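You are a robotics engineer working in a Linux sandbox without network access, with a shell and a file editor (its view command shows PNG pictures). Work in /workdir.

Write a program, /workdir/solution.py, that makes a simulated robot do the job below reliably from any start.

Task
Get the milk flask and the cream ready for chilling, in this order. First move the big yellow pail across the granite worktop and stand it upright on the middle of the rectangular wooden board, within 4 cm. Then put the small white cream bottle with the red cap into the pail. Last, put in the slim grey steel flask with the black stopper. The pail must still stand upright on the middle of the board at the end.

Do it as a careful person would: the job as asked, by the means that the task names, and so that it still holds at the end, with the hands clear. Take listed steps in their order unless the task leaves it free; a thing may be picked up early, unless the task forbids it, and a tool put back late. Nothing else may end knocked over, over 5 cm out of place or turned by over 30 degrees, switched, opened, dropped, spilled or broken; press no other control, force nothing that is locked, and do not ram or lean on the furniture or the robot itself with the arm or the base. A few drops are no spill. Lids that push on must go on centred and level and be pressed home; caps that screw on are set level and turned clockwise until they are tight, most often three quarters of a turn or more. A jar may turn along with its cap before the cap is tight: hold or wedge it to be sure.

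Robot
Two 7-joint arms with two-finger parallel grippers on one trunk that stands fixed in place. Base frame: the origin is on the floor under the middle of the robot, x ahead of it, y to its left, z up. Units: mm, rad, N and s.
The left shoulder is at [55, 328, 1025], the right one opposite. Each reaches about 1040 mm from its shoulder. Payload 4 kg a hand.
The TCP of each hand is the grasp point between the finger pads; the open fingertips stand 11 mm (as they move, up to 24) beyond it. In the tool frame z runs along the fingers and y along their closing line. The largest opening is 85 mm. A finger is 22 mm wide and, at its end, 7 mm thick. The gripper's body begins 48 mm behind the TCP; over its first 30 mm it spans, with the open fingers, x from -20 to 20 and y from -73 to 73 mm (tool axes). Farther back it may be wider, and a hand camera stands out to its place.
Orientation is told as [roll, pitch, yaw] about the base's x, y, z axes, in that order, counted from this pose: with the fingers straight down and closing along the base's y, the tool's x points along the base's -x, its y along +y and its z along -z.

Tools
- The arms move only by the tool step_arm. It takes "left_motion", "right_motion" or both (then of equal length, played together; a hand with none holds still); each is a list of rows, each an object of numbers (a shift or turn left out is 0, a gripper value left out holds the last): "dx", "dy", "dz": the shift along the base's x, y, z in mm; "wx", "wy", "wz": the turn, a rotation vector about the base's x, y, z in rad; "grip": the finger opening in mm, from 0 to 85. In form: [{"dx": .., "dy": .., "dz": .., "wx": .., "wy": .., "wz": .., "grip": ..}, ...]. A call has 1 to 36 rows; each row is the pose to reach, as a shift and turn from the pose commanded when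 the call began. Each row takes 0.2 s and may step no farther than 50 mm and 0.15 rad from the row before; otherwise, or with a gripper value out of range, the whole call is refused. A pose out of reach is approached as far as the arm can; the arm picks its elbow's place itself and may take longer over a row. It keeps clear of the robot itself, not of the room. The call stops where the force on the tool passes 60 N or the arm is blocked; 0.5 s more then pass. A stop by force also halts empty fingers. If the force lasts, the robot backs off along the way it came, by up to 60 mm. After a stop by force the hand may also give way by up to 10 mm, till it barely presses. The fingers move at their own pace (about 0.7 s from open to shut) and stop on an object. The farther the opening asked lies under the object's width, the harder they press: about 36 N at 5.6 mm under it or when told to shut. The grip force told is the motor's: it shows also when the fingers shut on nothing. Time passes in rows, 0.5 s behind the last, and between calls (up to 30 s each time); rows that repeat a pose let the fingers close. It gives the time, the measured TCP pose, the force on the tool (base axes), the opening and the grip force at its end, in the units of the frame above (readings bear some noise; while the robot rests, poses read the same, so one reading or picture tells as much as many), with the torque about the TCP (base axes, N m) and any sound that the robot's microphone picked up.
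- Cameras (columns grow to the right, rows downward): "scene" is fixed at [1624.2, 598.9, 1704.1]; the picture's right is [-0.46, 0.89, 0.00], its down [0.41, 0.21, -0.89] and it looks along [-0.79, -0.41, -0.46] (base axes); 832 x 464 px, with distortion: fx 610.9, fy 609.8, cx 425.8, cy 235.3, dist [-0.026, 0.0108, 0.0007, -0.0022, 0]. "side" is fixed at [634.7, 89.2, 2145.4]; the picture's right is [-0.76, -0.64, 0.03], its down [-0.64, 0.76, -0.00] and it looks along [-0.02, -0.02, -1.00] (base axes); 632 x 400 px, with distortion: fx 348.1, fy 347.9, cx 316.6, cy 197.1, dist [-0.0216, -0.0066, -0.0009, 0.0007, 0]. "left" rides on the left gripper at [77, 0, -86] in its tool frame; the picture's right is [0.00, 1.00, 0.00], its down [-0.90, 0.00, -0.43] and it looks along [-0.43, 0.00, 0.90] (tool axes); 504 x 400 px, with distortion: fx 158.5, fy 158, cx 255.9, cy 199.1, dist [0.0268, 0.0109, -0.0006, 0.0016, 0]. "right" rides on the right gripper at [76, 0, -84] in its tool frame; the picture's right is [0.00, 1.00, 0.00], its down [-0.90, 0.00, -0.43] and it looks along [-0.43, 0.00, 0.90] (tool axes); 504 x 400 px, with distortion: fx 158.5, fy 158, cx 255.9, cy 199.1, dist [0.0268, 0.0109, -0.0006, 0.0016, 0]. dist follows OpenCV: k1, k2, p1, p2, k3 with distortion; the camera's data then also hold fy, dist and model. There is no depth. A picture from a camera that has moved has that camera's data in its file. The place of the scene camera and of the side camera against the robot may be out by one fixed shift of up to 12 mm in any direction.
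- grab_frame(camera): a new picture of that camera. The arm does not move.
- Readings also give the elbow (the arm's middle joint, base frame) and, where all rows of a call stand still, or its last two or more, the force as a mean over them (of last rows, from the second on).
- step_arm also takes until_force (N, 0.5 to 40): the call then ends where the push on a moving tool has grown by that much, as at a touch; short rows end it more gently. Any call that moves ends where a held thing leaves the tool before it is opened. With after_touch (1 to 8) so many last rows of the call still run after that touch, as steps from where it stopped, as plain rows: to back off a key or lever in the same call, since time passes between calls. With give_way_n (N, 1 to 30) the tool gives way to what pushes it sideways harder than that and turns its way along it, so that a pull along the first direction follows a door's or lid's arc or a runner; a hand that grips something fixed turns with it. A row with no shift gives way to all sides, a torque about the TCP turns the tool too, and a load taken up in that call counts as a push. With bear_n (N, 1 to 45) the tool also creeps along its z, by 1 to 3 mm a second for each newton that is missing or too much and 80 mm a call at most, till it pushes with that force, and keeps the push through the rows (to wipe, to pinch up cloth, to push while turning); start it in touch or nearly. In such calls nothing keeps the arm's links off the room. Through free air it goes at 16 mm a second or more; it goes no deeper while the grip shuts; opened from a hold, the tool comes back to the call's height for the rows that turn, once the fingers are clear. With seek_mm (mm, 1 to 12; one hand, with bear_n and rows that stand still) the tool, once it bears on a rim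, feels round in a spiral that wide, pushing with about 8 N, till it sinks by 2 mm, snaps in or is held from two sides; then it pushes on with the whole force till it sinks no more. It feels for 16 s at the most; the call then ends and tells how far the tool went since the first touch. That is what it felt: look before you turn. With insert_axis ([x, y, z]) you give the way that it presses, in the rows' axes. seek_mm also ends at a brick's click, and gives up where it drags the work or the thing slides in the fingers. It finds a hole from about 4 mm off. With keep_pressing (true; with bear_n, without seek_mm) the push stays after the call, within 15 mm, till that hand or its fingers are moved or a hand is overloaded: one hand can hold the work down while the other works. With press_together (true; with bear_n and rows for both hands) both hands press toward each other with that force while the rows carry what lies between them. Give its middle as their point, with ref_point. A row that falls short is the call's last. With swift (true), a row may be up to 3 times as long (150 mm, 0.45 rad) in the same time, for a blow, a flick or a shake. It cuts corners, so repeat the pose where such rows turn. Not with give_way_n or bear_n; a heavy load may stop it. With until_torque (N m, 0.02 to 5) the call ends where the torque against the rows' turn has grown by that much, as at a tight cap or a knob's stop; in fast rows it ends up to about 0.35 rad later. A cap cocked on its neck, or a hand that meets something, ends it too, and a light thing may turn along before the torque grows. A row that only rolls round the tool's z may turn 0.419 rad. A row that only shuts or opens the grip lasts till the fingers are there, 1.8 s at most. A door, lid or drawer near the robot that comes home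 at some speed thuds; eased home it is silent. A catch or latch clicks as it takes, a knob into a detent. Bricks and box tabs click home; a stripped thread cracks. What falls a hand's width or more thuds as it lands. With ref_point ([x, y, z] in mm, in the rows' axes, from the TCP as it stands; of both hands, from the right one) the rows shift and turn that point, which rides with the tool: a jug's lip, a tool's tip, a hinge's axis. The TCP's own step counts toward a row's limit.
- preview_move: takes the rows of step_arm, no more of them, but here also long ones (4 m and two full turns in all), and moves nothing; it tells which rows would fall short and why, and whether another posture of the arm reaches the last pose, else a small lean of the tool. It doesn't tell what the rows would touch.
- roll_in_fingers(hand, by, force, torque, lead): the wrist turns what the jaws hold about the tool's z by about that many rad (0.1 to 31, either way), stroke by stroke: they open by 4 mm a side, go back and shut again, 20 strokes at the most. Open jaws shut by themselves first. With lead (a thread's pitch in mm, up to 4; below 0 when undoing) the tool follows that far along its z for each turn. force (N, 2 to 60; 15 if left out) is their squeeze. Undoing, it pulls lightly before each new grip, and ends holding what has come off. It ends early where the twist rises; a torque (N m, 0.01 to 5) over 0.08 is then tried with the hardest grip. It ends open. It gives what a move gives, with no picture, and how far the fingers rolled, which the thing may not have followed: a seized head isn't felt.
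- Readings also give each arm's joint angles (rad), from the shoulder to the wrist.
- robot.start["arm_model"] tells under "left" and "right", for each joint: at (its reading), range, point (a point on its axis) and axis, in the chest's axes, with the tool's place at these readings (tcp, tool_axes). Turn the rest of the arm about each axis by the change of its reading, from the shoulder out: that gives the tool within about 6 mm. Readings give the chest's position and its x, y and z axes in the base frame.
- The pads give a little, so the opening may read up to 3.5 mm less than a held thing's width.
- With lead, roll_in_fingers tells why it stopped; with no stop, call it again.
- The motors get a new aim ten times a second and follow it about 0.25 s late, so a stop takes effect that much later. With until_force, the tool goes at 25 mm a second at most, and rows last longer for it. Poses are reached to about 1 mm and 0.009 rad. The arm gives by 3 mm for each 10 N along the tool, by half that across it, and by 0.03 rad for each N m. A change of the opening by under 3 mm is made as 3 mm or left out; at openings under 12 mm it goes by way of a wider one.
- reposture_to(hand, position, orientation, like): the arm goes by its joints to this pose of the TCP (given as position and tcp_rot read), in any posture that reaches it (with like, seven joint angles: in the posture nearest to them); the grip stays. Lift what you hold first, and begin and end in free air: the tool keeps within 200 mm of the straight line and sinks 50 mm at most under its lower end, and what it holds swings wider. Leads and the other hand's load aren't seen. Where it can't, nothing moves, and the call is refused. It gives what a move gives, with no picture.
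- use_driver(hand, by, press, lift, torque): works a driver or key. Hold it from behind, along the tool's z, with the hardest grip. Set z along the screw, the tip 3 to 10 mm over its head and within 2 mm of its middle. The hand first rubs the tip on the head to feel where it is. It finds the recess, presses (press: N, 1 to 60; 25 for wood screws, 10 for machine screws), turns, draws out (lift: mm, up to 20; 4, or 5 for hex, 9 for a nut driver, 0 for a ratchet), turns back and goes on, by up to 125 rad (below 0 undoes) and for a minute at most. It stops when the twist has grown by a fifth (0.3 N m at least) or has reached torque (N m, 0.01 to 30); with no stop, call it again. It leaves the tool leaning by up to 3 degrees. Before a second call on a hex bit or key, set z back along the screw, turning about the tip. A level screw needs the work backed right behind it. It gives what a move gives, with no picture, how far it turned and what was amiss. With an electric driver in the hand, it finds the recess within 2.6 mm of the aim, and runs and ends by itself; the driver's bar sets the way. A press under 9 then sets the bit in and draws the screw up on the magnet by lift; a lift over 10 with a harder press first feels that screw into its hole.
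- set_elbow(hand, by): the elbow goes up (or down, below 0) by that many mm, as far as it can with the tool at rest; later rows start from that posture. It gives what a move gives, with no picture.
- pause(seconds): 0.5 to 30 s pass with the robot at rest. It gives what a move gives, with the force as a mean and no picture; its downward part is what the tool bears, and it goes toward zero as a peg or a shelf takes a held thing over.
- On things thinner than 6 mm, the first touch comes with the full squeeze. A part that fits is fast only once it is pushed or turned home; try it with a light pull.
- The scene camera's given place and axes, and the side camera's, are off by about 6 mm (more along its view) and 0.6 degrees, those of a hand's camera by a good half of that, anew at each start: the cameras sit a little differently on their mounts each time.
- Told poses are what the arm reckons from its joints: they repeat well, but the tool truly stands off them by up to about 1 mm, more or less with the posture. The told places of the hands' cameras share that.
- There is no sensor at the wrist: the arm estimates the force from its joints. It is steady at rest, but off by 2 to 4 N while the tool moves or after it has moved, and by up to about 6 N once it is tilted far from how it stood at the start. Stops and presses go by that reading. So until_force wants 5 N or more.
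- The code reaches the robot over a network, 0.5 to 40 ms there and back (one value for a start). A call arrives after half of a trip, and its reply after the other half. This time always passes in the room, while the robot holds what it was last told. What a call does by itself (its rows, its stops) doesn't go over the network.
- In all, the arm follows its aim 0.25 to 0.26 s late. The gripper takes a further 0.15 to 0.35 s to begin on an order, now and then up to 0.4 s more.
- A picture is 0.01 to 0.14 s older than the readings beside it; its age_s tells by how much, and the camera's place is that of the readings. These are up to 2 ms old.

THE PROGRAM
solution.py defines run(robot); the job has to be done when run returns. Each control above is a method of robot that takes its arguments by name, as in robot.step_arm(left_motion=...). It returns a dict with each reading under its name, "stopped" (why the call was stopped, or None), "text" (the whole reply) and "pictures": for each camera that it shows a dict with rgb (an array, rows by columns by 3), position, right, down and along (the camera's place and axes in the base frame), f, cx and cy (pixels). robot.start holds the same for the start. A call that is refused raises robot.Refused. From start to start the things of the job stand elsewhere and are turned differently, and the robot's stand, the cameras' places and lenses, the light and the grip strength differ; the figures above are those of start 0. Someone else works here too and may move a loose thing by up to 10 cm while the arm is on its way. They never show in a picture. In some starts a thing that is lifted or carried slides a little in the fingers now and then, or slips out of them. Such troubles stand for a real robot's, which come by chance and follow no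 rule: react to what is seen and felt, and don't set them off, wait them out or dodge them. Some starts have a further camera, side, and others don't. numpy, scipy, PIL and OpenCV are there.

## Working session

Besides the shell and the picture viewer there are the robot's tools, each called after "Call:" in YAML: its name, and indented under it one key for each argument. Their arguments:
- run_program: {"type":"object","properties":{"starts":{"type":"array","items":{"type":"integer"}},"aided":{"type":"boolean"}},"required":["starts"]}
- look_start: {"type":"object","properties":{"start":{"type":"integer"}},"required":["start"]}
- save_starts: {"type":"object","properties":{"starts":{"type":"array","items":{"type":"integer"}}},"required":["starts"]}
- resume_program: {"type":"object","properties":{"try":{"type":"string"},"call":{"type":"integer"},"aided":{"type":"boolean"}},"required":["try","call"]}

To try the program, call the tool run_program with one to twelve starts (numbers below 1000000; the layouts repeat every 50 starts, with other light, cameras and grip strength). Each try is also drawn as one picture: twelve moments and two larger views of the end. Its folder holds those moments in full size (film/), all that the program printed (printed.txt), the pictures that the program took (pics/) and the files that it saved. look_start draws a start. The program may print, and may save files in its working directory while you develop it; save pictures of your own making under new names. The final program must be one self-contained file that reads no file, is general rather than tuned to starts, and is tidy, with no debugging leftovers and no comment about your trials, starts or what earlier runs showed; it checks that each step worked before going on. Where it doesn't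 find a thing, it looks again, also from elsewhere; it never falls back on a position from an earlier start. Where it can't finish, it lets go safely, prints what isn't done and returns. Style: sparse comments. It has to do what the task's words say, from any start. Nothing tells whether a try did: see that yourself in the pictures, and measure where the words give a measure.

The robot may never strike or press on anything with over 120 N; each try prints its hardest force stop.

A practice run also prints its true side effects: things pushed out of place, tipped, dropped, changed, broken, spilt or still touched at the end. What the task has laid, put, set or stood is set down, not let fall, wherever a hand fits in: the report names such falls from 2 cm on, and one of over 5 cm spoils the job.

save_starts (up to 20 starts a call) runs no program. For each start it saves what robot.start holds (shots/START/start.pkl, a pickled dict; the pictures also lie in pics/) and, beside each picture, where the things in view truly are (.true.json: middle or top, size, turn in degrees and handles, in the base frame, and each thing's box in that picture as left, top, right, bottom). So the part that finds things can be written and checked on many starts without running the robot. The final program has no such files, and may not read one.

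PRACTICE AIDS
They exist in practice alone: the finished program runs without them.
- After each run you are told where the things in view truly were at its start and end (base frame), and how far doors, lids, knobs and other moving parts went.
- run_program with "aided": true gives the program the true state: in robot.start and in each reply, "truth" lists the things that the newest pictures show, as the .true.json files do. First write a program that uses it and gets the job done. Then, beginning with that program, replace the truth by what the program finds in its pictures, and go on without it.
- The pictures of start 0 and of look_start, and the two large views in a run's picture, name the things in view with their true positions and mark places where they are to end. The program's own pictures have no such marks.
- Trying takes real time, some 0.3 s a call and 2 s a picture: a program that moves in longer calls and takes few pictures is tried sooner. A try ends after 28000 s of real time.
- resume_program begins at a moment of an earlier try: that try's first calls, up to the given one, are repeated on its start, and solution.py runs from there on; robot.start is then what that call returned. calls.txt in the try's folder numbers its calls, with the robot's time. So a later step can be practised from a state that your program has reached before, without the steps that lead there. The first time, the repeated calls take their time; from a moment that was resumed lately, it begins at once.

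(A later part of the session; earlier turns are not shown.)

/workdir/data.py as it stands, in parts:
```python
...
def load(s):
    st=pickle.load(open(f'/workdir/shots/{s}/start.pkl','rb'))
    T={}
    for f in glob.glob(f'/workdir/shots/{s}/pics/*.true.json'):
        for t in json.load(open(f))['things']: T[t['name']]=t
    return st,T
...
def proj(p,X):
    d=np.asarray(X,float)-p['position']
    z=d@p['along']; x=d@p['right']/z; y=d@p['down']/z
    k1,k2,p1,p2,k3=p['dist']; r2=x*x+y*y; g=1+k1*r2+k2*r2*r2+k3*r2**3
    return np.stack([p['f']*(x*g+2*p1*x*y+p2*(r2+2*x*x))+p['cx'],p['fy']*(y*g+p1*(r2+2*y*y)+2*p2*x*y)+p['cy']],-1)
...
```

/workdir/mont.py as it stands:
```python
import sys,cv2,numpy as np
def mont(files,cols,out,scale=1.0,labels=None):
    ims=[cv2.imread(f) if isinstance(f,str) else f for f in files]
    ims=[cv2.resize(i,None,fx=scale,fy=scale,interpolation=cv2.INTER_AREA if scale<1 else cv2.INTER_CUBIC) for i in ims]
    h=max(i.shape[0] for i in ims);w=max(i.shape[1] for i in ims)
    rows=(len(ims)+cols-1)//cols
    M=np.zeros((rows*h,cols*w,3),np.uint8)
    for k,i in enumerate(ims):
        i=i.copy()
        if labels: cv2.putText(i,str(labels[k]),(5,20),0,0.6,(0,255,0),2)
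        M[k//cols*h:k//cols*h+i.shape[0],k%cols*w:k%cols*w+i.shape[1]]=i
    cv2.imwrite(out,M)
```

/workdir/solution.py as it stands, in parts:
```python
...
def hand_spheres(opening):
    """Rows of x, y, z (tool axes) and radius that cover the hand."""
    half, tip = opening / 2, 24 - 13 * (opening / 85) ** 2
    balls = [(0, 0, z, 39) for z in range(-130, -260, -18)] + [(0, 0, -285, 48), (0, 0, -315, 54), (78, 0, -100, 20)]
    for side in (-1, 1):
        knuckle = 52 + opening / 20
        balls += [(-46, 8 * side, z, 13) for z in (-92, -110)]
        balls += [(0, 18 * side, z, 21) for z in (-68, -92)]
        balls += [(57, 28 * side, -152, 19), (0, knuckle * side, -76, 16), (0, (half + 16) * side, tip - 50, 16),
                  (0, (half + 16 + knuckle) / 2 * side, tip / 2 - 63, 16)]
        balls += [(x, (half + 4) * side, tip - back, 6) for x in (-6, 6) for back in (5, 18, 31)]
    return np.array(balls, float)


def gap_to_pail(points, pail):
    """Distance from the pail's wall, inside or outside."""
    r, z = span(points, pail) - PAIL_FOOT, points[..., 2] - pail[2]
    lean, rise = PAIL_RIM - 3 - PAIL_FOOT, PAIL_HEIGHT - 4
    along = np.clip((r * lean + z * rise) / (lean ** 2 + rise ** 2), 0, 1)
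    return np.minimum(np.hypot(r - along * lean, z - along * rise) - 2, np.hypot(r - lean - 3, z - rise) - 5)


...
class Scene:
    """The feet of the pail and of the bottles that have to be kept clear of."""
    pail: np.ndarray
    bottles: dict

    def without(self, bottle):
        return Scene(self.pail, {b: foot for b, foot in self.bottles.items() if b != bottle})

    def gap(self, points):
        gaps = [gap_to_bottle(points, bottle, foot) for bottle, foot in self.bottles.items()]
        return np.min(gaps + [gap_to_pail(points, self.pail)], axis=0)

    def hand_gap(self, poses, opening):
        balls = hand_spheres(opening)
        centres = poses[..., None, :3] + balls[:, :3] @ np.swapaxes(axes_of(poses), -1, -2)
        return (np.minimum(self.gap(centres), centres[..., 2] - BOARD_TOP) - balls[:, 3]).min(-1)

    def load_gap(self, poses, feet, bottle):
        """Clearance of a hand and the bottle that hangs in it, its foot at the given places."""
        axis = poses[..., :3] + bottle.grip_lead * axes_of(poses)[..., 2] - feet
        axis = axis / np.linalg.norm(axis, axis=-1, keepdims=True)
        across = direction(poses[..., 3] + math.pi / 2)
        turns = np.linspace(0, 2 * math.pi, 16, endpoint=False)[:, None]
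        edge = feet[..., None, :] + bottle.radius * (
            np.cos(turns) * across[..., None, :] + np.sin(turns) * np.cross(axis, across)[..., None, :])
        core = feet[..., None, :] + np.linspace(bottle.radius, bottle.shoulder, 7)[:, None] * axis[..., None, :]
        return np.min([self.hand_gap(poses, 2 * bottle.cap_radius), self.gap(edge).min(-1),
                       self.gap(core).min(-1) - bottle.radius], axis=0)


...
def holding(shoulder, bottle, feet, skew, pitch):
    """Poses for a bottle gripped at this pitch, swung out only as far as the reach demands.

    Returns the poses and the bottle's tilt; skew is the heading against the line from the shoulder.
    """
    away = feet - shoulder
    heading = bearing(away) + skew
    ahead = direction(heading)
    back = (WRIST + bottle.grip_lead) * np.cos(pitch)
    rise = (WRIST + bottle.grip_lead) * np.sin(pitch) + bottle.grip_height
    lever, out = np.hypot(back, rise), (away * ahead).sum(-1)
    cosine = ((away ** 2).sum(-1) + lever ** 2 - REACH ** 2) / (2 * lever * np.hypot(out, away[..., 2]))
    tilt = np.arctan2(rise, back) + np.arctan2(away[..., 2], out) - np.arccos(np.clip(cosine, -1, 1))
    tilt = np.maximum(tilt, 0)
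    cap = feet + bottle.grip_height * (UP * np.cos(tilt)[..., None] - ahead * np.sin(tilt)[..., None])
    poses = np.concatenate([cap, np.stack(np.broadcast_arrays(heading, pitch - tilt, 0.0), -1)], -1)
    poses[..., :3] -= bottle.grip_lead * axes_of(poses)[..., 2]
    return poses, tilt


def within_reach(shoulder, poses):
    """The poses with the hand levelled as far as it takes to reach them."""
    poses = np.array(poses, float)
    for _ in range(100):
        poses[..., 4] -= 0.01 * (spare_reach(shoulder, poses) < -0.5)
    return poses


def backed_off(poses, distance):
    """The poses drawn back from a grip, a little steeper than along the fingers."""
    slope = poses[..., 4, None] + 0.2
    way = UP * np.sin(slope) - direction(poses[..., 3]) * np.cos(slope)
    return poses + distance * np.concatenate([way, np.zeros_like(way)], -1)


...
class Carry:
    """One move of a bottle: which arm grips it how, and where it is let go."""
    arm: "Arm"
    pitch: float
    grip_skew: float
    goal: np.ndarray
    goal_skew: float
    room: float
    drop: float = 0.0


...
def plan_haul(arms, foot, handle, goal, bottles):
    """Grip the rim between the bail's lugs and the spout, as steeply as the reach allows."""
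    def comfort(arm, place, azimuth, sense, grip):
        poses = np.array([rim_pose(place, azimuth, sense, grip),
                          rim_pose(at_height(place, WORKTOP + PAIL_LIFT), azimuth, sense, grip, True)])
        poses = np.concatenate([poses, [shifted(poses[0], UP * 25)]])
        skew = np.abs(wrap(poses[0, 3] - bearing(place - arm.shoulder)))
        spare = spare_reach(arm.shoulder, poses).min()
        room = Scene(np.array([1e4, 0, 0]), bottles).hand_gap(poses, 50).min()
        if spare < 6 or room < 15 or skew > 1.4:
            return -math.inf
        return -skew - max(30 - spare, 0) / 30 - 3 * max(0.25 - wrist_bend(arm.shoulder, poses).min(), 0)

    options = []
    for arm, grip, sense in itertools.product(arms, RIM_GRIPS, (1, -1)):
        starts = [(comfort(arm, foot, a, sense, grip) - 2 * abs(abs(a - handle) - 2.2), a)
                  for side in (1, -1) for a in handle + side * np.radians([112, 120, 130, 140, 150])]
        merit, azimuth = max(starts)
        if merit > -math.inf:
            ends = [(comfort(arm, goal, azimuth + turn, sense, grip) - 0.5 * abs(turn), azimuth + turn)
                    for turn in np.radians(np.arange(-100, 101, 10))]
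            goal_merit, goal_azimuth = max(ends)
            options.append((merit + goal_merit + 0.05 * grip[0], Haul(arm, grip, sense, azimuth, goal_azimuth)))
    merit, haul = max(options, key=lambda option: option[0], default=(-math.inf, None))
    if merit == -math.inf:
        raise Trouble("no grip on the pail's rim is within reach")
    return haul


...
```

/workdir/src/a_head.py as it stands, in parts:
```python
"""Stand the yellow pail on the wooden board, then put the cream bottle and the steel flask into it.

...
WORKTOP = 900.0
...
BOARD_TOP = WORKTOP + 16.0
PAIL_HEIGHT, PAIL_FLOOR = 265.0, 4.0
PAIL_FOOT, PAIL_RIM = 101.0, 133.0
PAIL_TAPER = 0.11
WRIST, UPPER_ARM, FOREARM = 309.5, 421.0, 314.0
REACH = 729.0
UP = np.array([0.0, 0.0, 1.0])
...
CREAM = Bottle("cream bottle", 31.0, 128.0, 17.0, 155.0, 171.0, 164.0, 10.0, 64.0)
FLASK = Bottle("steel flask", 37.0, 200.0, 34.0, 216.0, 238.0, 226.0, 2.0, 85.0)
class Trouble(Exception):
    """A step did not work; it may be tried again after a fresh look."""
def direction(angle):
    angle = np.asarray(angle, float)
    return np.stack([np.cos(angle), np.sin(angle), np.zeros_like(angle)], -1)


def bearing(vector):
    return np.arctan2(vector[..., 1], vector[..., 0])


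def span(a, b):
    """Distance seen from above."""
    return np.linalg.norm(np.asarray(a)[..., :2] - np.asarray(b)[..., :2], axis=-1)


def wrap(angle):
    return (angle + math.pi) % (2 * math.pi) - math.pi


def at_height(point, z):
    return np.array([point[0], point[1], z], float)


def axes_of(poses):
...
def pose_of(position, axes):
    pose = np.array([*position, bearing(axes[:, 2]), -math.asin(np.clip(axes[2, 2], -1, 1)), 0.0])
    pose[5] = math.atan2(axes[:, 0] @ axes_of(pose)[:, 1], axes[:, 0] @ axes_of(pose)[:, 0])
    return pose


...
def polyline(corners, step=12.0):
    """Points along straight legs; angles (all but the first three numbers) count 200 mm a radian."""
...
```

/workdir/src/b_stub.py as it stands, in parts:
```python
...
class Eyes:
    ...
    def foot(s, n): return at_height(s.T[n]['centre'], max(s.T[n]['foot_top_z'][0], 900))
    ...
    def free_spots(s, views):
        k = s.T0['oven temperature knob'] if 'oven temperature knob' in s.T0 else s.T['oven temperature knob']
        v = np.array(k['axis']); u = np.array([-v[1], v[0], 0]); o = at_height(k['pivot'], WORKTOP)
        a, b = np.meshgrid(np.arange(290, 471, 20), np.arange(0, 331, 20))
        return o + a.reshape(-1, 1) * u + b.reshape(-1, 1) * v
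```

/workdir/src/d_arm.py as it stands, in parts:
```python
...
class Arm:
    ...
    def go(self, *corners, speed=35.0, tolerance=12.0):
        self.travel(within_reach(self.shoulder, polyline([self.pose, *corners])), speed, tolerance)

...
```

View /workdir/v/a.png

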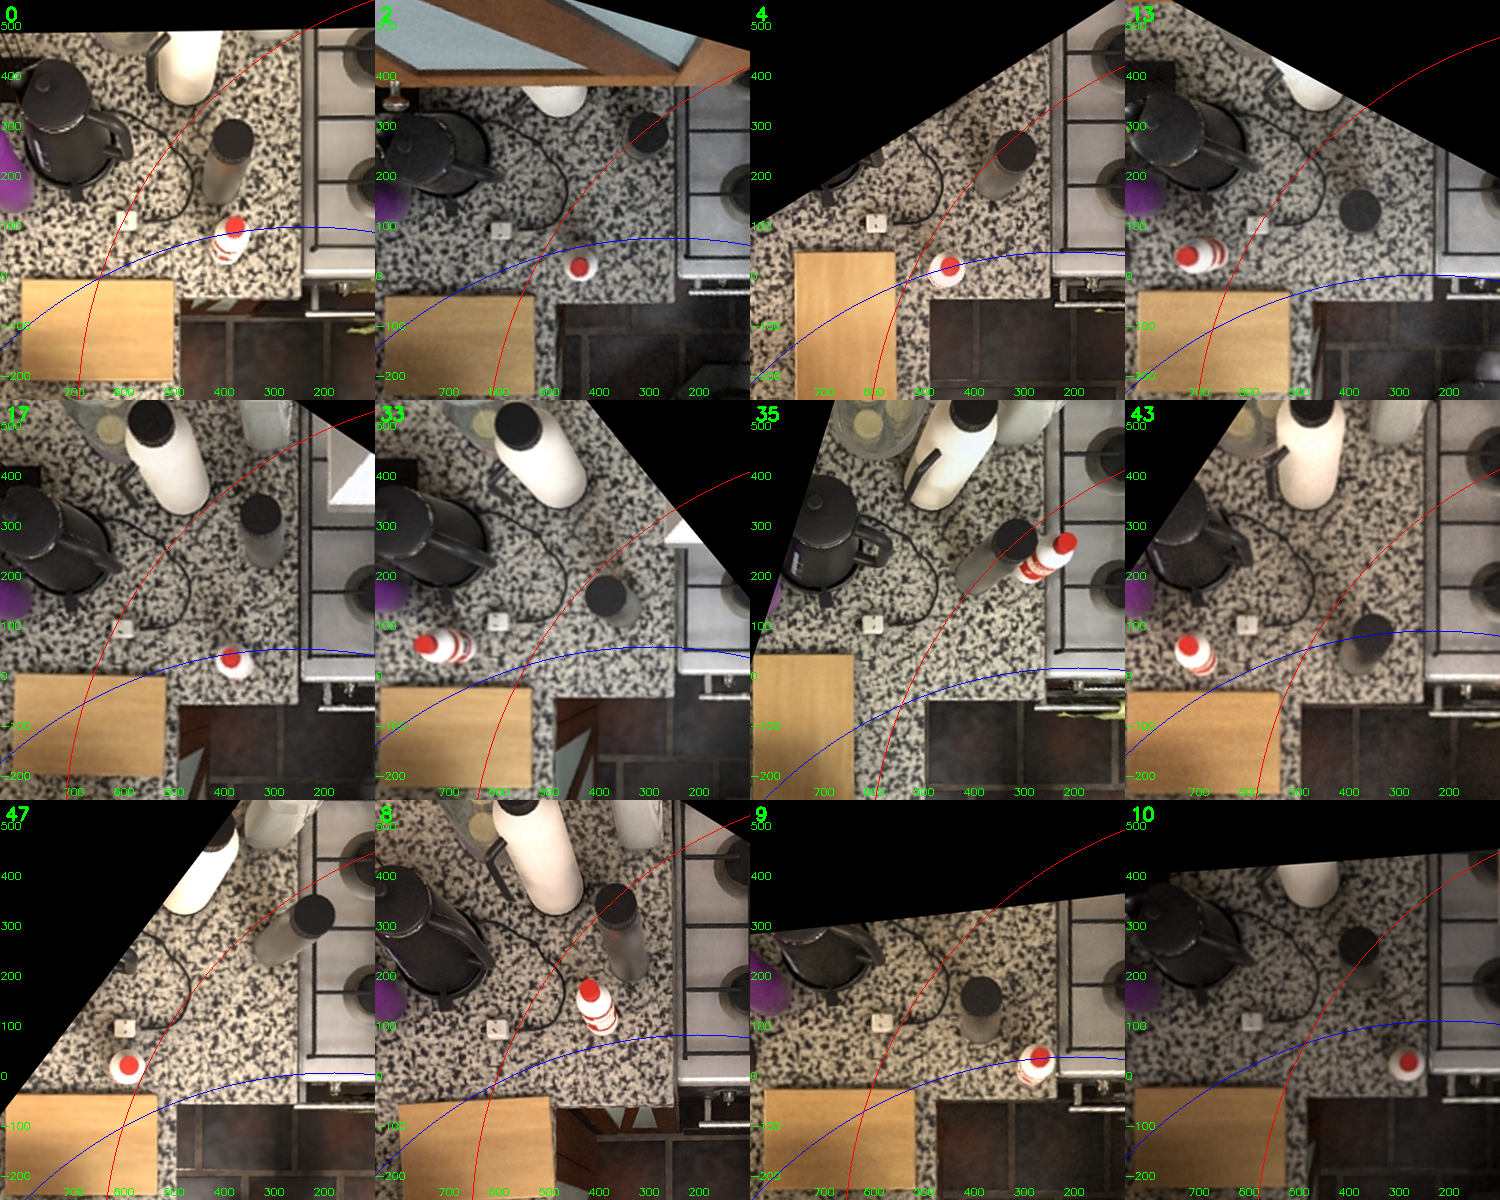

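```bash
cd /workdir && cat > src/c_plan.py <<'E'
# ---------------------------------------------------------------- clearance and reach

def hand_spheres(opening):
    """Rows of x, y, z (tool axes) and radius that cover the hand."""
    half, tip = opening / 2, 24 - 13 * (opening / 85) ** 2
    balls = [(0, 0, z, 39) for z in range(-130, -260, -18)] + [(0, 0, -285, 48), (0, 0, -315, 54), (78, 0, -100, 20)]
    for side in (-1, 1):
        knuckle = 52 + opening / 20
        balls += [(-46, 8 * side, z, 13) for z in (-92, -110)]
        balls += [(0, 18 * side, z, 21) for z in (-68, -92)]
        balls += [(57, 28 * side, -152, 19), (0, knuckle * side, -76, 16), (0, (half + 16) * side, tip - 50, 16),
                  (0, (half + 16 + knuckle) / 2 * side, tip / 2 - 63, 16)]
        balls += [(x, (half + 4) * side, tip - back, 6) for x in (-6, 6) for back in (5, 18, 31)]
    return np.array(balls, float)


def wrist_of(poses):
    return poses[..., :3] - WRIST * axes_of(poses)[..., 2]


def forearm_slope(shoulder, poses):
    """How steeply the forearm rises toward the wrist when the elbow is up."""
    wrist = wrist_of(poses) - shoulder
    reach = np.linalg.norm(wrist, axis=-1)
    fold = np.arccos(np.clip((FOREARM ** 2 + reach ** 2 - UPPER_ARM ** 2) / (2 * FOREARM * reach), -1, 1))
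    return np.arcsin(wrist[..., 2] / reach) - fold


def arm_spheres(shoulder, poses, opening, elbow=None):
    """Centres and radii of spheres that cover the arm."""
    balls, wrist = hand_spheres(opening), wrist_of(poses)
    if elbow is None:
        slope = forearm_slope(shoulder, poses)[..., None]
        elbow = wrist - FOREARM * (direction(bearing(wrist - shoulder)) * np.cos(slope) + UP * np.sin(slope))
    parts = np.linspace(0.2, 1, 5)[:, None]
    links = [a[..., None, :] + parts * (b - a)[..., None, :] for a, b in ((wrist, elbow), (elbow, shoulder))]
    hand = poses[..., None, :3] + balls[:, :3] @ np.swapaxes(axes_of(poses), -1, -2)
    return np.concatenate([hand, *links], -2), np.concatenate([balls[:, 3], np.full(10, 54.0)])


def gap_to_pail(points, pail):
    """Distance from the pail's wall, inside or outside."""
    r, z = span(points, pail) - PAIL_FOOT, points[..., 2] - pail[2]
    lean, rise = PAIL_RIM - 3 - PAIL_FOOT, PAIL_HEIGHT - 4
    along = np.clip((r * lean + z * rise) / (lean ** 2 + rise ** 2), 0, 1)
    return np.minimum(np.hypot(r - along * lean, z - along * rise) - 2, np.hypot(r - lean - 3, z - rise) - 5)


def gap_to_bottle(points, bottle, foot):
    r, z = span(points, foot), points[..., 2] - foot[2]
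    gaps = []
    for radius, top in ((bottle.radius, bottle.shoulder + 10), (bottle.cap_radius, bottle.height)):
        out, up = r - radius, z - top
        gaps.append(np.hypot(np.maximum(out, 0), np.maximum(up, 0)) + np.minimum(np.maximum(out, up), 0))
    return np.minimum(*gaps)


@dataclass
class Scene:
    """The feet of the pail and of the bottles that have to be kept clear of."""
    pail: np.ndarray
    bottles: dict

    def without(self, bottle):
        return Scene(self.pail, {b: foot for b, foot in self.bottles.items() if b != bottle})

    def gap(self, points):
        gaps = [gap_to_bottle(points, bottle, foot) for bottle, foot in self.bottles.items()]
        if self.pail is not None:
            gaps.append(gap_to_pail(points, self.pail))
        return np.min(gaps + [np.full(points.shape[:-1], 999.0)], axis=0)

    def arm_gap(self, shoulder, poses, opening):
        centres, radii = arm_spheres(shoulder, poses, opening)
        return (np.minimum(self.gap(centres), centres[..., 2] - BOARD_TOP) - radii).min(-1)

    def load_gap(self, shoulder, poses, feet, bottle):
        """Clearance of an arm and the bottle that hangs in its hand, the foot at the given places."""
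        axis = poses[..., :3] + bottle.grip_lead * axes_of(poses)[..., 2] - feet
        axis = axis / np.linalg.norm(axis, axis=-1, keepdims=True)
        across = direction(poses[..., 3] + math.pi / 2)
        turns = np.linspace(0, 2 * math.pi, 16, endpoint=False)[:, None]
        edge = feet[..., None, :] + bottle.radius * (
            np.cos(turns) * across[..., None, :] + np.sin(turns) * np.cross(axis, across)[..., None, :])
        core = feet[..., None, :] + np.linspace(bottle.radius, bottle.shoulder, 7)[:, None] * axis[..., None, :]
        return np.min([self.arm_gap(shoulder, poses, 2 * bottle.cap_radius), self.gap(edge).min(-1),
                       self.gap(core).min(-1) - bottle.radius], axis=0)


def spare_reach(shoulder, poses):
    return REACH - np.linalg.norm(wrist_of(poses) - shoulder, axis=-1)


def strain(shoulder, poses):
    """Above zero where the hand is nearly in line with the forearm, so that the wrist may flip."""
    return np.clip(0.25 - forearm_slope(shoulder, poses) - poses[..., 4], 0, 0.4)


def holding(shoulder, bottle, feet, skew, pitch):
    """Poses for a bottle gripped at this pitch, swung out only as far as the reach demands.

    Returns the poses and the bottle's tilt; skew is the heading against the line from the shoulder.
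    """
    away = feet - shoulder
    heading = bearing(away) + skew
    ahead = direction(heading)
    back = (WRIST + bottle.grip_lead) * np.cos(pitch)
    rise = (WRIST + bottle.grip_lead) * np.sin(pitch) + bottle.grip_height
    lever, out = np.hypot(back, rise), (away * ahead).sum(-1)
    cosine = ((away ** 2).sum(-1) + lever ** 2 - REACH ** 2) / (2 * lever * np.hypot(out, away[..., 2]))
    tilt = np.arctan2(rise, back) + np.arctan2(away[..., 2], out) - np.arccos(np.clip(cosine, -1, 1))
    tilt = np.maximum(tilt, 0) + (cosine > 1)
    cap = feet + bottle.grip_height * (UP * np.cos(tilt)[..., None] - ahead * np.sin(tilt)[..., None])
    poses = np.concatenate([cap, np.stack(np.broadcast_arrays(heading, pitch - tilt, 0.0), -1)], -1)
    poses[..., :3] -= bottle.grip_lead * axes_of(poses)[..., 2]
    return poses, tilt


def within_reach(shoulder, poses):
    """The poses with the hand levelled as far as it takes to reach them."""
    poses = np.array(poses, float)
    for _ in range(60):
        poses[..., 4] -= 0.01 * (spare_reach(shoulder, poses) < -0.5)
    return poses


def backed_off(poses, distance):
    """The poses drawn back from a grip, a little steeper than along the fingers."""
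    slope = poses[..., 4, None] + 0.2
    way = UP * np.sin(slope) - direction(poses[..., 3]) * np.cos(slope)
    return poses + distance * np.concatenate([way, np.zeros_like(way)], -1)


# ---------------------------------------------------------------- planning

PITCHES = np.radians(np.arange(15.0, 60.0, 2.0))
PAIL_SPOTS = np.concatenate([radius * direction(np.radians(np.arange(0, 360, 12))) for radius in (30, 42, 49, 55)])
SAFE_GAP = 8.0
LIFT = 50.0


@dataclass
class Carry:
    """One move of a bottle: which arm grips it how, and where it is let go."""
    arm: "Arm"
    pitch: float
    goal: np.ndarray
    goal_skew: float
    merit: float
    grip_skew: float = 0.0


def worth(room):
    """What a gap is worth: no more beyond ample room, and much less when it gets tight."""
    return np.minimum(room, 18) - 3 * np.maximum(SAFE_GAP - room, 0)


def grip_options(shoulder, bottle, foot, scene):
    """For each pitch the best skew at which to grip or stand a bottle here, and its merit."""
    skews = np.radians(np.arange(-48, 49, 6))
    poses, _ = holding(shoulder, bottle, foot, skews, PITCHES[:, None])
    _, tilt = holding(shoulder, bottle, foot + 2 * direction(bearing(foot - shoulder)), skews, PITCHES[:, None])
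    scene = scene.without(bottle)
    room = np.min([scene.arm_gap(shoulder, backed_off(poses, back), bottle.opening) for back in (0, 30, 70, 130)], 0)
    merit = worth(room) + 8 - 4 * np.abs(skews) - 20 * strain(shoulder, poses) - 1000 * (tilt > 0)
    return skews[merit.argmax(1)], merit.max(1)


def stow_options(shoulder, bottle, scene):
    """For each pitch and spot in the pail the merit, skew and height at which to let a bottle go.

    The height is above zero only where the hand does not fit in deep enough to stand the bottle.
    """
    skews = np.radians([-12, -6, 0, 6, 12])
    scene = scene.without(bottle)
    feet = (scene.pail + PAIL_SPOTS + UP * PAIL_FLOOR)[None, :, None]
    best = np.full((3, len(PITCHES), len(PAIL_SPOTS)), -1000.0)
    if span(shoulder, scene.pail) > REACH + WRIST - 80:
        return best
    for height in (0, 6, 12, 18, 26, 34, 42):
        gaps = [scene.gap(feet + UP * 20) - bottle.radius + 4]
        for rise in (0, 50):
            poses, tilt = holding(shoulder, bottle, feet + UP * (height + rise), skews, PITCHES[:, None, None])
            gaps.append(scene.arm_gap(shoulder, poses, 2 * bottle.cap_radius + 14) - 1000 * tilt * (rise == 0))
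        merit = worth(np.min(np.broadcast_arrays(*gaps), 0)) - 4 * np.abs(skews) - 0.8 * height
        merit -= 6 * np.abs(PITCHES - 0.7)[:, None, None]
        option = np.stack(np.broadcast_arrays(merit.max(-1), skews[merit.argmax(-1)], height))
        best = np.where(option[0] > best[0], option, best)
        if best[0].max() > 20 - 0.8 * (height + 6):
            break
    return best


def stow_carries(arms, bottle, scene, follower=None):
    """For each arm and pitch the best Carry into the pail that leaves a spot for the bottle that follows."""
    left_over = np.full(len(PAIL_SPOTS), 18.0)
    if follower:
        merits = [stow_options(arm.shoulder, follower, scene.without(bottle))[0] for arm in arms]
        apart = span(PAIL_SPOTS[:, None], PAIL_SPOTS[None]) - bottle.radius - follower.radius
        left_over = np.minimum(worth(apart), np.max(merits, axis=(0, 1))).max(1)
    carries = {}
    for arm in arms:
        merit, skew, height = stow_options(arm.shoulder, bottle, scene)
        merit = 0.8 * np.minimum(merit, left_over) + 0.1 * (merit + left_over)
        carries[arm] = [Carry(arm, PITCHES[k], scene.pail + PAIL_SPOTS[i] + UP * (PAIL_FLOOR + height[k, i]),
                              skew[k, i], merit[k, i]) for k, i in enumerate(merit.argmax(1))]
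    return carries


def best_carry(carries, bottle, foot, scene):
    """The best of these carries for a bottle that stands here."""
    options = []
    for arm, by_pitch in carries.items():
        for carry, skew, merit in zip(by_pitch, *grip_options(arm.shoulder, bottle, foot, scene)):
            options.append(replace(carry, grip_skew=skew, merit=min(merit, carry.merit) + 0.01 * merit))
    return max(options, key=lambda option: option.merit)


def relay_carry(stows, bottle, foot, spots, now, later):
    """A Carry to the free spot of the worktop from which the bottle can best be stowed later, or None.

    A spot is x, y, z and the free radius around it.
    """
    places, free = spots[:, :3], spots[:, 3] - bottle.radius
    for scene in (now, later):
        free = np.minimum(free, scene.without(bottle).gap(places + UP * 100) - bottle.radius - 30)
        free = np.minimum(free, span(places, scene.pail) - PAIL_RIM - bottle.radius - 30)
    penalty = 0.4 * np.maximum(25 - free, 0) + 1000 * (free < 6)
    hopes = np.full(len(places), -1000.0)
    for carry in itertools.chain(*stows.values()):
        beyond = places + 12 * direction(bearing(places - carry.arm.shoulder))
        reached = holding(carry.arm.shoulder, bottle, beyond, 0.0, carry.pitch)[1] == 0
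        hopes = np.maximum(hopes, np.where(reached, carry.merit - 0.01 * span(places, carry.arm.shoulder), -1000))
    hopes -= penalty
    best = None
    for _ in range(12):
        if not (hopes > -100).any():
            break
        i = hopes.argmax()
        hopes[span(places, places[i]) < 35] = -1000
        moves = {}
        for arm in stows:
            skews, merits = grip_options(arm.shoulder, bottle, places[i], now)
            moves[arm] = [Carry(arm, pitch, places[i], skew, merit - 6 * abs(pitch - 0.7))
                          for pitch, skew, merit in zip(PITCHES, skews, merits)]
        move = best_carry(moves, bottle, foot, now)
        if move.merit < 0:
            continue
        stow = best_carry(stows, bottle, places[i], later)
        room = carry_route(move, bottle, foot + UP * LIFT, now)[1]
        move.merit = min(move.merit + 4, stow.merit, worth(room) + 8) - penalty[i]
        if best is None or move.merit > best.merit + 1:
            best = move
    return best


def carry_route(carry, bottle, start, scene):
    """Poses that take a bottle from over its place to over its goal, and the room that they leave."""
    shoulder, goal, scene = carry.arm.shoulder, carry.goal, scene.without(bottle)
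    if span(goal, scene.pail) < PAIL_FOOT:
        high = scene.pail[2] + PAIL_HEIGHT + 35
        toward = direction(bearing(scene.pail - start)) * max(span(start, scene.pail) - 230, 0)
        home, inward = direction(bearing(shoulder - start)), direction(bearing(shoulder - goal))
        routes = [[start, at_height(start + part * toward + pull * home, high), at_height(goal + short * inward, high),
                   at_height(goal + short * inward / 2, high - 110), goal + UP * 15]
                  for part, pull, short in itertools.product((1, 0.5, 0), (0, 60, 120), (0, 25, 50, 75))]
    else:
        across = np.cross(UP, direction(bearing(goal - start)))
        end, high = at_height(goal, start[2]), WORKTOP + FLASK.height + 30
        routes = [[start, (start + end) / 2 + swerve * across, end] for swerve in (0, 50, -50, 100, -100, 160, -160)]
        routes.append([start, at_height(start, high), at_height(goal, high), end])
    best = None
    for corners in routes:
        feet = polyline(corners, 10)
        done = np.concatenate([[0], np.cumsum(span(feet[1:], feet[:-1]))])
        skews = np.interp(done, [0, max(done[-1] - 120, done[-1] / 2)], [carry.grip_skew, carry.goal_skew])
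        poses, tilt = holding(shoulder, bottle, feet, skews, carry.pitch)
        gaps = scene.load_gap(shoulder, poses, feet, bottle)
        merit = min(gaps.min(), 20) + 0.3 * np.minimum(gaps, 30).mean() - 30 * tilt.max() - 0.1 * len(feet)
        if best is None or merit > best[0]:
            best = merit, poses, gaps.min()
    return best[1:]


@dataclass
class Haul:
    """One move of the pail: how and where its rim is pinched, and where that point of the rim ends."""
    arm: "Arm"
    pitch: float
    depth: float
    sag: float  # how far the hanging pail turns in the pads
    sense: int
    azimuth: float = 0.0
    goal_azimuth: float = 0.0

    def pose(self, foot, azimuth, hanging=False):
        """The hand at the rim; it leans against the sag to keep a hanging pail level."""
        out = direction(azimuth)
        along = self.sense * np.cross(UP, out)
        lean = PAIL_TAPER + self.sag * hanging
        wall = out * math.sin(lean) + UP * math.cos(lean)
        x = along * math.sin(self.pitch) + wall * math.cos(self.pitch)
        z = along * math.cos(self.pitch) - wall * math.sin(self.pitch)
        position = foot + out * (PAIL_RIM + 1) - 4 * along + UP * (PAIL_HEIGHT - self.depth)
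        return pose_of(position, np.column_stack([x, np.cross(z, x), z]))


RIM_GRIPS = ((0.87, 18.0, 0.19), (0.79, 15.0, 0.21), (0.70, 11.0, 0.26))  # pitch, depth, sag
PAIL_LIFT = 60.0


def plan_haul(arms, foot, handle, goal, bottles):
    """Pinches the rim between the bail's lugs and the spout, as steeply as the reach allows."""
    def comfort(haul, place, azimuth):
        shoulder = haul.arm.shoulder
        poses = np.array([haul.pose(place, azimuth), haul.pose(at_height(place, BOARD_TOP + 25), azimuth, True)])
        skew = np.abs(wrap(poses[0, 3] - bearing(place - shoulder)))
        spare = spare_reach(shoulder, poses).min()
        if spare < 0 or skew > 1.4 or Scene(None, bottles).arm_gap(shoulder, poses, 50).min() < 15:
            return -math.inf
        return -skew - max(20 - spare, 0) / 30 - 3 * strain(shoulder, poses).max()

    best = -math.inf, None
    for arm, grip, sense in itertools.product(arms, RIM_GRIPS, (1, -1)):
        haul = Haul(arm, *grip, sense)
        for offset in np.radians([112, 120, 130, 140, 150, -112, -120, -130, -140, -150]):
            azimuth = handle + offset
            merit = comfort(haul, foot, azimuth) - 2 * abs(abs(offset) - 2.2) + 8 * haul.pitch
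            for turn in np.radians(np.arange(-120, 121, 10)):
                if merit - 0.5 * abs(turn) > best[0]:
                    total = merit - 0.5 * abs(turn) + comfort(haul, goal, azimuth + turn)
                    if total > best[0]:
                        best = total, replace(haul, azimuth=azimuth, goal_azimuth=azimuth + turn)
    if best[1] is None:
        raise Trouble("no grip on the pail's rim is within reach")
    return best[1]
E
cat > t_plan.py <<'E'
import sys,time
from data import *
exec(open('src/a_head.py').read()); exec(open('src/c_plan.py').read())
np.set_printoptions(precision=0)
class A:
    def __init__(s,n,y): s.name=n; s.shoulder=np.array([60.,y,1025])
arms=[A('L',330),A('R',-330)]
def free(T):
    if 'oven temperature knob' not in T: return np.zeros((0,4))
    k=T['oven temperature knob']; v=np.array(k['axis']); u=np.array([-v[1],v[0],0]); o=at_height(k['pivot'],WORKTOP)
    a,b=[x.ravel() for x in np.meshgrid(np.arange(260,620,8),np.arange(-50,330,8))]
    f=np.min([a-255,np.where(a<490,b+50,np.hypot(a-490,b+50)),np.hypot(a-600,b-105)-28,np.hypot(np.maximum(470-a,0),np.maximum(100-b,0)),330-b],0)
    P=o+a[:,None]*u+b[:,None]*v
    B=T['wooden board']; y=np.radians(B['yaw']); d=P-B['centre']
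    f=np.minimum(f,np.hypot(np.maximum(abs(d@direction(y))-B['size'][0]/2,0),np.maximum(abs(d@direction(y+np.pi/2))-B['size'][1]/2,0)))
    return np.column_stack([P,f])
def show(tag,c,b,foot,scene):
    room=carry_route(c,b,foot+UP*LIFT,scene)[1]
    return f'{tag}{c.arm.name} p{np.degrees(c.pitch):.0f} s{np.degrees(c.grip_skew):.0f} m{c.merit:.0f} r{room:.0f}'+(f' d{c.goal[2]-920:.0f}' if c.goal[2]>920 else '')
if __name__=='__main__':
  for s in ([int(x) for x in sys.argv[1:]] or range(50)):
    t0=time.time(); st,T=load(s); out=[]
    pail=at_height(T['bucket']['centre'],900); board=at_height(T['wooden board']['centre'],916)
    feet={b:at_height(T[b.name]['centre'],900) for b in (CREAM,FLASK)}
    sh=min((a.shoulder for a in arms),key=lambda x:span(x,board))
    goal=board-np.clip(span(sh,board)-832,0,28)*direction(bearing(board-sh))
    for b in (CREAM,FLASK):
        later=Scene(goal,dict(feet))
        if span(feet[b],goal)<300 and max(grip_options(a.shoulder,b,feet[b],Scene(goal,{}))[1].max() for a in arms)<18:
            now=Scene(pail,dict(feet))
            c=relay_carry(stow_carries(arms,b,later,FLASK if b==CREAM else None),b,feet[b],free(T),now,later)
            out.append(show('EARLY ',c,b,feet[b],now) if c else 'NO EARLY')
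            if c: feet[b]=c.goal
    try:
        h=plan_haul(arms,pail,np.radians(T['bucket']['yaw']-90),goal,feet)
        out.append(f'H{h.arm.name} p{np.degrees(h.pitch):.0f} t{np.degrees(h.goal_azimuth-h.azimuth):.0f}')
    except Trouble: out.append('NO HAUL')
    for b in (CREAM,FLASK):
        sc=Scene(goal,dict(feet)); stows=stow_carries(arms,b,sc,FLASK if b==CREAM else None)
        c=best_carry(stows,b,feet[b],sc); ideal=max(x.merit for x in itertools.chain(*stows.values()))
        if c.merit<min(ideal-4,9):
            r=relay_carry(stows,b,feet[b],free(T),sc,sc)
            if r and r.merit>c.merit+3:
                out.append(show('relay ',r,b,feet[b],sc)); feet[b]=r.goal; sc=Scene(goal,dict(feet)); c=best_carry(stows,b,feet[b],sc)
        out.append(show(b.name[:2]+' ',c,b,feet[b],sc)+f'/{ideal:.0f}'); feet[b]=at_height(c.goal,920)
    print(s,f'{span(sh,goal):.0f}','|'.join(out),f'{time.time()-t0:.0f}s',flush=True)
E
python3 -c "
from data import *
print(load(0)[1]['wooden board'])"; (python3 t_plan.py $(seq 0 24) > /tmp/p1 & python3 t_plan.py $(seq 25 49) > /tmp/p2; wait; cat /tmp/p1 /tmp/p2)
```

```text
{'name': 'wooden board', 'centre': [810.0, 81.0, 908.0], 'size': [300.0, 200.0, 16.0], 'yaw': 40.0, 'tilt': 0, 'foot_top_z': [900.0, 916.0], 'box': [124, 263, 188, 311]}
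0 790 HL p50 t-20|cr L p45 s0 m18 r15/17|st R p39 s0 m18 r15/18 1s
1 740 HL p50 t-10|cr L p47 s0 m18 r15/17|st R p37 s0 m18 r15/18 2s
2 797 HL p50 t-30|cr L p49 s0 m16 r15/16|relay R p41 s0 m18 r55|st L p41 s0 m18 r15/18 1s
3 832 HL p50 t-30|cr L p49 s0 m16 r15/16|relay R p39 s0 m18 r55|st L p41 s0 m18 r15/18 1s
4 832 HL p50 t-30|cr L p49 s12 m17 r15/16|relay R p41 s0 m17 r55|st L p41 s0 m17 r15/17 4s
5 802 HL p50 t0|cr L p45 s0 m16 r15/16|relay R p41 s0 m16 r55|st L p57 s0 m16 r16/16 1s
6 828 HL p50 t-20|cr L p49 s0 m16 r15/16|relay R p35 s0 m18 r55|st L p41 s0 m18 r15/18 1s
7 766 HL p50 t-10|cr L p49 s-30 m17 r15/16|st L p41 s0 m17 r15/17 3s
8 790 HL p50 t-20|relay R p43 s0 m18 r51|cr L p47 s0 m18 r15/17|st R p37 s0 m18 r13/18 3s
9 834 HL p50 t0|cr L p49 s0 m16 r15/16|st L p27 s0 m9 r4/18 3s
10 796 HL p50 t-20|cr L p47 s0 m17 r15/16|relay R p41 s0 m17 r55|st L p41 s0 m17 r15/16 1s
11 832 HL p50 t0|cr L p49 s0 m17 r15/16|st L p31 s0 m13 r9/17 4s
12 783 HL p50 t-20|cr L p47 s0 m17 r15/16|relay R p41 s0 m17 r55|st L p41 s0 m17 r15/17 4s
13 836 HR p50 t-20|relay R p25 s24 m13 r7|cr L p47 s0 m18 r15/17|st R p41 s0 m18 r15/18 2s
14 789 HL p50 t-20|cr R p45 s0 m12 r19/17|st L p31 s0 m14 r9/16 2s
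15 832 HL p50 t-30|cr L p47 s0 m17 r15/16|st R p29 s-48 m12 r9/17 2s
16 832 HL p50 t-20|cr L p49 s0 m17 r15/16|relay R p41 s0 m17 r55|st L p41 s0 m17 r15/17 4s
17 832 HL p50 t10|cr R p45 s0 m18 r15/18|st R p41 s0 m13 r9/18 1s
18 822 HL p50 t-20|cr R p37 s48 m-3 r17 d18/17|st L p35 s0 m15 r15/16 3s
19 811 HL p50 t10|cr L p49 s0 m17 r15/16|relay R p37 s0 m17 r55|st L p41 s0 m17 r15/17 4s
20 762 HL p50 t-20|cr L p49 s0 m17 r15/16|relay R p41 s0 m17 r55|st L p41 s0 m17 r15/17 4s
21 626 HL p50 t-10|cr L p47 s0 m17 r15/16|st L p35 s0 m16 r15/17 1s
22 832 HL p50 t-20|cr L p47 s0 m17 r15/17|st R p31 s0 m17 r14/17 2s
23 763 HL p50 t-20|cr L p47 s0 m18 r15/17|st R p35 s0 m18 r12/18 2s
24 823 HL p50 t-30|cr L p49 s0 m17 r15/16|relay R p41 s0 m17 r55|st L p41 s0 m17 r15/17 4s
25 830 HL p50 t-30|relay R p45 s0 m4 r31|cr L p43 s18 m12 r-1/16|st L p43 s0 m14 r11/14 4s
26 832 HL p50 t-30|cr L p47 s0 m17 r15/16|relay R p41 s0 m17 r55|st L p41 s0 m17 r15/17 4s
27 832 HL p50 t-30|cr L p47 s0 m18 r15/17|st R p39 s0 m18 r15/18 2s
28 767 HL p50 t0|cr L p47 s0 m18 r15/17|st R p37 s0 m18 r12/18 2s
29 788 HL p50 t-20|cr L p49 s0 m17 r15/17|st R p33 s0 m17 r19/17 2s
30 796 HL p50 t-20|cr L p41 s0 m10 r15/16|st R p31 s0 m13 r9/14 3s
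31 837 HL p50 t-30|cr L p47 s0 m17 r15/16|relay R p41 s0 m17 r55|st L p41 s0 m17 r15/17 4s
32 775 HL p50 t-10|cr L p47 s0 m17 r15/16|st L p29 s0 m11 r9/17 4s
33 797 EARLY L p33 s6 m17 r42|HL p50 t-10|cr L p49 s0 m17 r15/16|relay R p41 s0 m17 r55|st L p41 s0 m17 r15/17 7s
34 805 HL p50 t-20|cr L p47 s0 m17 r15/16|relay R p41 s0 m17 r55|st L p41 s0 m17 r15/17 1s
35 903 HL p40 t-30|relay R p41 s0 m-25 r40|cr L p35 s0 m-25 r13 d42/-25|relay R p41 s0 m-3 r55|st L p41 s0 m-3 r11 d18/-1 4s
36 784 HL p50 t-20|cr L p49 s0 m17 r15/16|st L p37 s0 m17 r15/17 4s
37 791 HL p50 t0|cr L p43 s0 m15 r15/16|relay R p41 s0 m16 r55|st L p59 s0 m16 r14/16 4s
38 829 HL p50 t-20|cr R p45 s0 m18 r15/18|st R p47 s0 m14 r11/18 1s
39 774 HL p50 t-10|cr L p47 s0 m17 r15/16|relay R p41 s0 m17 r55|st L p41 s0 m17 r15/17 1s
40 816 HL p50 t0|cr L p45 s0 m18 r15/17|st R p41 s0 m18 r16/18 1s
41 832 HL p50 t-20|relay L p33 s-24 m17 r36|cr L p49 s0 m17 r15/16|st L p41 s0 m17 r15/17 1s
42 843 HL p50 t-30|relay R p39 s12 m17 r20|cr L p47 s0 m17 r15/16|relay R p41 s0 m17 r55|st L p41 s0 m17 r15/17 5s
43 801 EARLY L p37 s0 m16 r35|HL p50 t-10|cr L p49 s6 m16 r15/16|st L p41 s0 m18 r15/18 2s
44 778 HL p50 t-20|cr L p47 s0 m18 r15/17|st R p35 s0 m18 r13/18 2s
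45 806 HL p50 t-20|cr L p49 s0 m16 r15/16|st L p41 s0 m18 r15/18 1s
46 832 HL p50 t-20|relay R p43 s0 m17 r55|cr L p49 s0 m17 r15/16|relay R p41 s0 m17 r55|st L p41 s0 m17 r15/17 5s
47 876 HL p45 t-30|relay R p37 s18 m-4 r23|cr L p39 s0 m-4 r18 d18/-4|relay R p41 s0 m11 r55|st L p37 s0 m11 r9/11 6s
48 832 HL p50 t-40|cr R p51 s24 m-47 r-10 d26/17|st L p39 s0 m18 r13/18 2s
49 832 HL p50 t-30|cr R p47 s0 m18 r15/17|st R p47 s0 m14 r11/18 1s
```

```bash
cd /workdir && python3 - <<'E'
from data import *
from mont import mont
ims=[];L=[]
for s in (18,48,25,15):
    st,T=load(s)
    k=T['oven temperature knob']; v=np.array(k['axis']); u=np.array([-v[1],v[0],0]); o=np.array([*k['pivot'][:2],900.])
    a,b=np.meshgrid(np.arange(900,150,-2.5),np.arange(450,-600,-2.5))
    X=o+a[...,None]*u+b[...,None]*v
    p=st['pictures']['side']; uv=proj(p,X).astype(np.float32)
    im=cv2.remap(p['rgb'][...,::-1].copy(),uv[...,0],uv[...,1],cv2.INTER_CUBIC)
    for sh,col in (((60,330),(255,0,0)),((60,-330),(0,0,255))):
        d=np.array([*sh,900.])-o
        cv2.circle(im,(int((900-d@u)/2.5),int((450-d@v)/2.5)),352,col,1)
    ims.append(im);L.append(s); print(s,[T[n]['centre'][:2] for n in ('wooden board','cream bottle','steel flask')])
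mont(ims,4,'v/a.png',1,L)
E
```

```text
18 [[839.0, 69.0], [791.0, -389.0], [702.0, -330.0]]
48 [[866.0, 45.0], [833.0, -272.0], [721.0, -274.0]]
25 [[867.0, 136.0], [816.0, -329.0], [710.0, -116.0]]
15 [[866.0, 100.0], [734.0, -205.0], [782.0, -297.0]]
```

View /workdir/v/a.png

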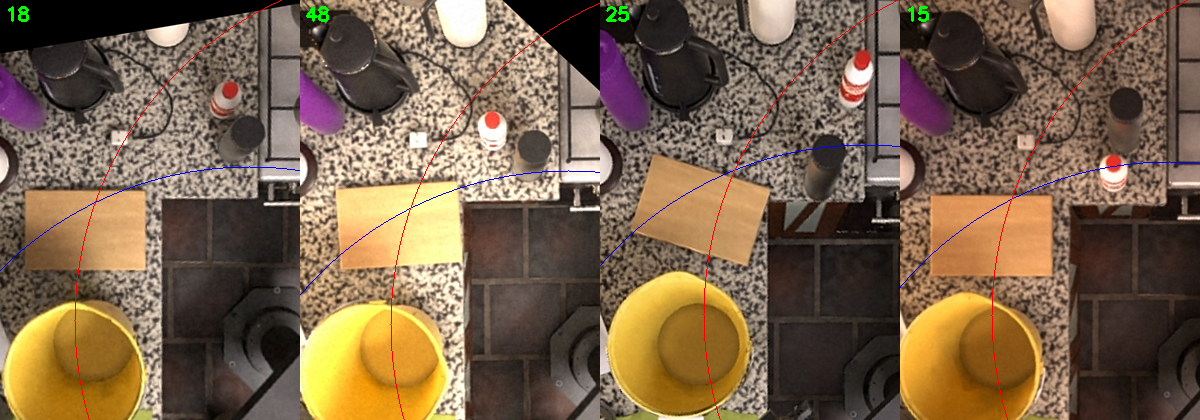

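```bash
cd /workdir && python3 - <<'E'
p='src/c_plan.py'; s=open(p).read()
s=s.replace("np.arange(15.0, 60.0, 2.0)","np.arange(15.0, 78.0, 2.0)")
s=s.replace("skews = np.radians(np.arange(-48, 49, 6))","skews = np.radians(np.arange(-64, 65, 8))")
s=s.replace('''    for height in (0, 6, 12, 18, 26, 34, 42):
''','''    _, swing = holding(shoulder, bottle, feet + UP * PAIL_HEIGHT, 0.0, PITCHES[:, None, None])
    unease = 4 * np.abs(skews) + 6 * np.abs(PITCHES - 0.7)[:, None, None] + 40 * np.maximum(swing - 0.35, 0)
    for height in (0, 6, 12, 18, 26, 34, 42):
''')
s=s.replace('''0)) - 4 * np.abs(skews) - 0.8 * height
        merit -= 6 * np.abs(PITCHES - 0.7)[:, None, None]
''','''0)) - unease - 0.8 * height
''')
open(p,'w').write(s)
p='t_plan.py'; s=open(p).read()
s=s.replace("room=carry_route(c,b,foot+UP*LIFT,scene)[1]","P,room=carry_route(c,b,foot+UP*LIFT,scene)").replace("r{room:.0f}'+","r{room:.0f} T{np.degrees(c.pitch-P[:,4].min()):.0f}'+")
s=s.replace("st,T=load(s); out=[]","st,T=load(s%50); out=[]")
s=s.replace("    sh=min(","""    if s>=50 and len(free(T)):
        rng=np.random.default_rng(s); b=(CREAM,FLASK)[s//50%2]; F=free(T); o=feet[FLASK if b==CREAM else CREAM]
        F=F[(F[:,3]>b.radius)&(span(F,feet[b])<100)&(span(F,feet[b])>40)&(span(F,o)>80)]
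        if len(F): feet[b]=F[rng.integers(len(F)),:3]
    sh=min(""")
open(p,'w').write(s)
E
(python3 t_plan.py $(seq 0 74) > /tmp/p1 & python3 t_plan.py $(seq 75 149) > /tmp/p2; wait; cat /tmp/p1 /tmp/p2 > /tmp/p); python3 - <<'E'
import re
T=[]
for l in open('/tmp/p'):
    m=[int(x) for x in re.findall(r' m(-?\d+)',l)]; r=[int(x) for x in re.findall(r' r(-?\d+)',l)]; t=[int(x) for x in re.findall(r' T(-?\d+)',l)]; T.append(max(t))
    if min(m)<8 or min(r)<7 or max(t)>20 or 'NO' in l or l.split()[0] in('18','48'): print(l,end='')
print(sorted(T)[::10])
E
```

```text
9 834 HL p50 t0|cr L p49 s0 m16 r15 T15/16|st L p27 s0 m9 r4 T5/18 4s
18 822 HL p50 t-20|relay R p35 s64 m18 r29 T32|cr L p47 s0 m18 r15 T12/17|st R p37 s0 m18 r14 T13/18 4s
25 830 HL p50 t-30|relay R p45 s0 m2 r32 T1|cr L p41 s16 m9 r-4 T10/16|st L p49 s0 m10 r11 T16/10 6s
35 903 HL p40 t-30|relay R p41 s0 m-25 r40 T0|cr L p35 s0 m-25 r13 T10 d42/-25|relay R p41 s0 m-3 r55 T1|st L p41 s0 m-3 r11 T15 d18/-1 5s
41 832 HL p50 t-20|cr L p41 s-8 m9 r15 T11/16|st L p41 s0 m10 r6 T13/11 1s
47 876 HL p45 t-30|relay R p37 s16 m-4 r19 T1|cr L p39 s0 m-4 r18 T11 d18/-4|relay R p41 s0 m11 r55 T0|st L p37 s0 m11 r9 T14/11 8s
48 832 HL p50 t-40|cr R p51 s24 m-47 r-10 T12 d26/17|st L p39 s0 m18 r13 T18/18 3s
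85 903 HL p40 t-30|relay R p41 s0 m-25 r40 T0|cr L p35 s0 m-25 r13 T10 d42/-25|relay R p37 s0 m-3 r55 T2|st L p41 s0 m-3 r11 T15 d18/-1 5s
91 832 HL p50 t-20|cr L p41 s-8 m9 r15 T11/16|st L p35 s0 m9 r6 T9/11 1s
97 876 HL p45 t-30|relay R p37 s16 m-4 r19 T1|cr L p39 s0 m-4 r18 T11 d18/-4|relay R p41 s0 m11 r55 T0|st L p37 s0 m11 r9 T14/11 8s
98 832 HL p50 t-40|cr R p41 s56 m1 r17 T17 d12/17|st L p41 s0 m15 r11 T13/14 4s
104 832 HL p50 t-30|cr L p41 s0 m9 r15 T10/16|relay R p41 s0 m9 r55 T0|st L p47 s0 m9 r5 T14/10 6s
125 830 HL p50 t-30|relay R p45 s0 m2 r35 T1|cr L p41 s16 m9 r-4 T10/16|st L p49 s0 m10 r11 T16/10 6s
130 796 HL p50 t-20|relay R p43 s0 m17 r55 T0|cr L p49 s0 m17 r15 T11/16|st R p33 s0 m14 r6 T13/17 5s
132 775 HL p50 t-10|cr L p45 s8 m16 r15 T7/16|st L p29 s0 m9 r6 T2/16 5s
135 903 HL p40 t-30|relay R p41 s0 m-25 r27 T0|cr L p35 s0 m-25 r13 T10 d42/-25|relay R p41 s0 m-3 r55 T1|st L p41 s0 m-3 r11 T15 d18/-1 6s
143 801 HL p50 t-10|relay R p23 s0 m16 r11 T21|cr L p49 s8 m16 r15 T12/16|st L p41 s0 m18 r15 T10/18 2s
147 876 HL p45 t-30|relay R p43 s0 m-4 r55 T0|cr L p39 s0 m-4 r18 T11 d18/-4|relay R p41 s0 m11 r55 T0|st L p37 s0 m11 r9 T14/11 9s
[2, 8, 10, 11, 12, 13, 13, 13, 13, 14, 14, 14, 15, 17, 19]
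```

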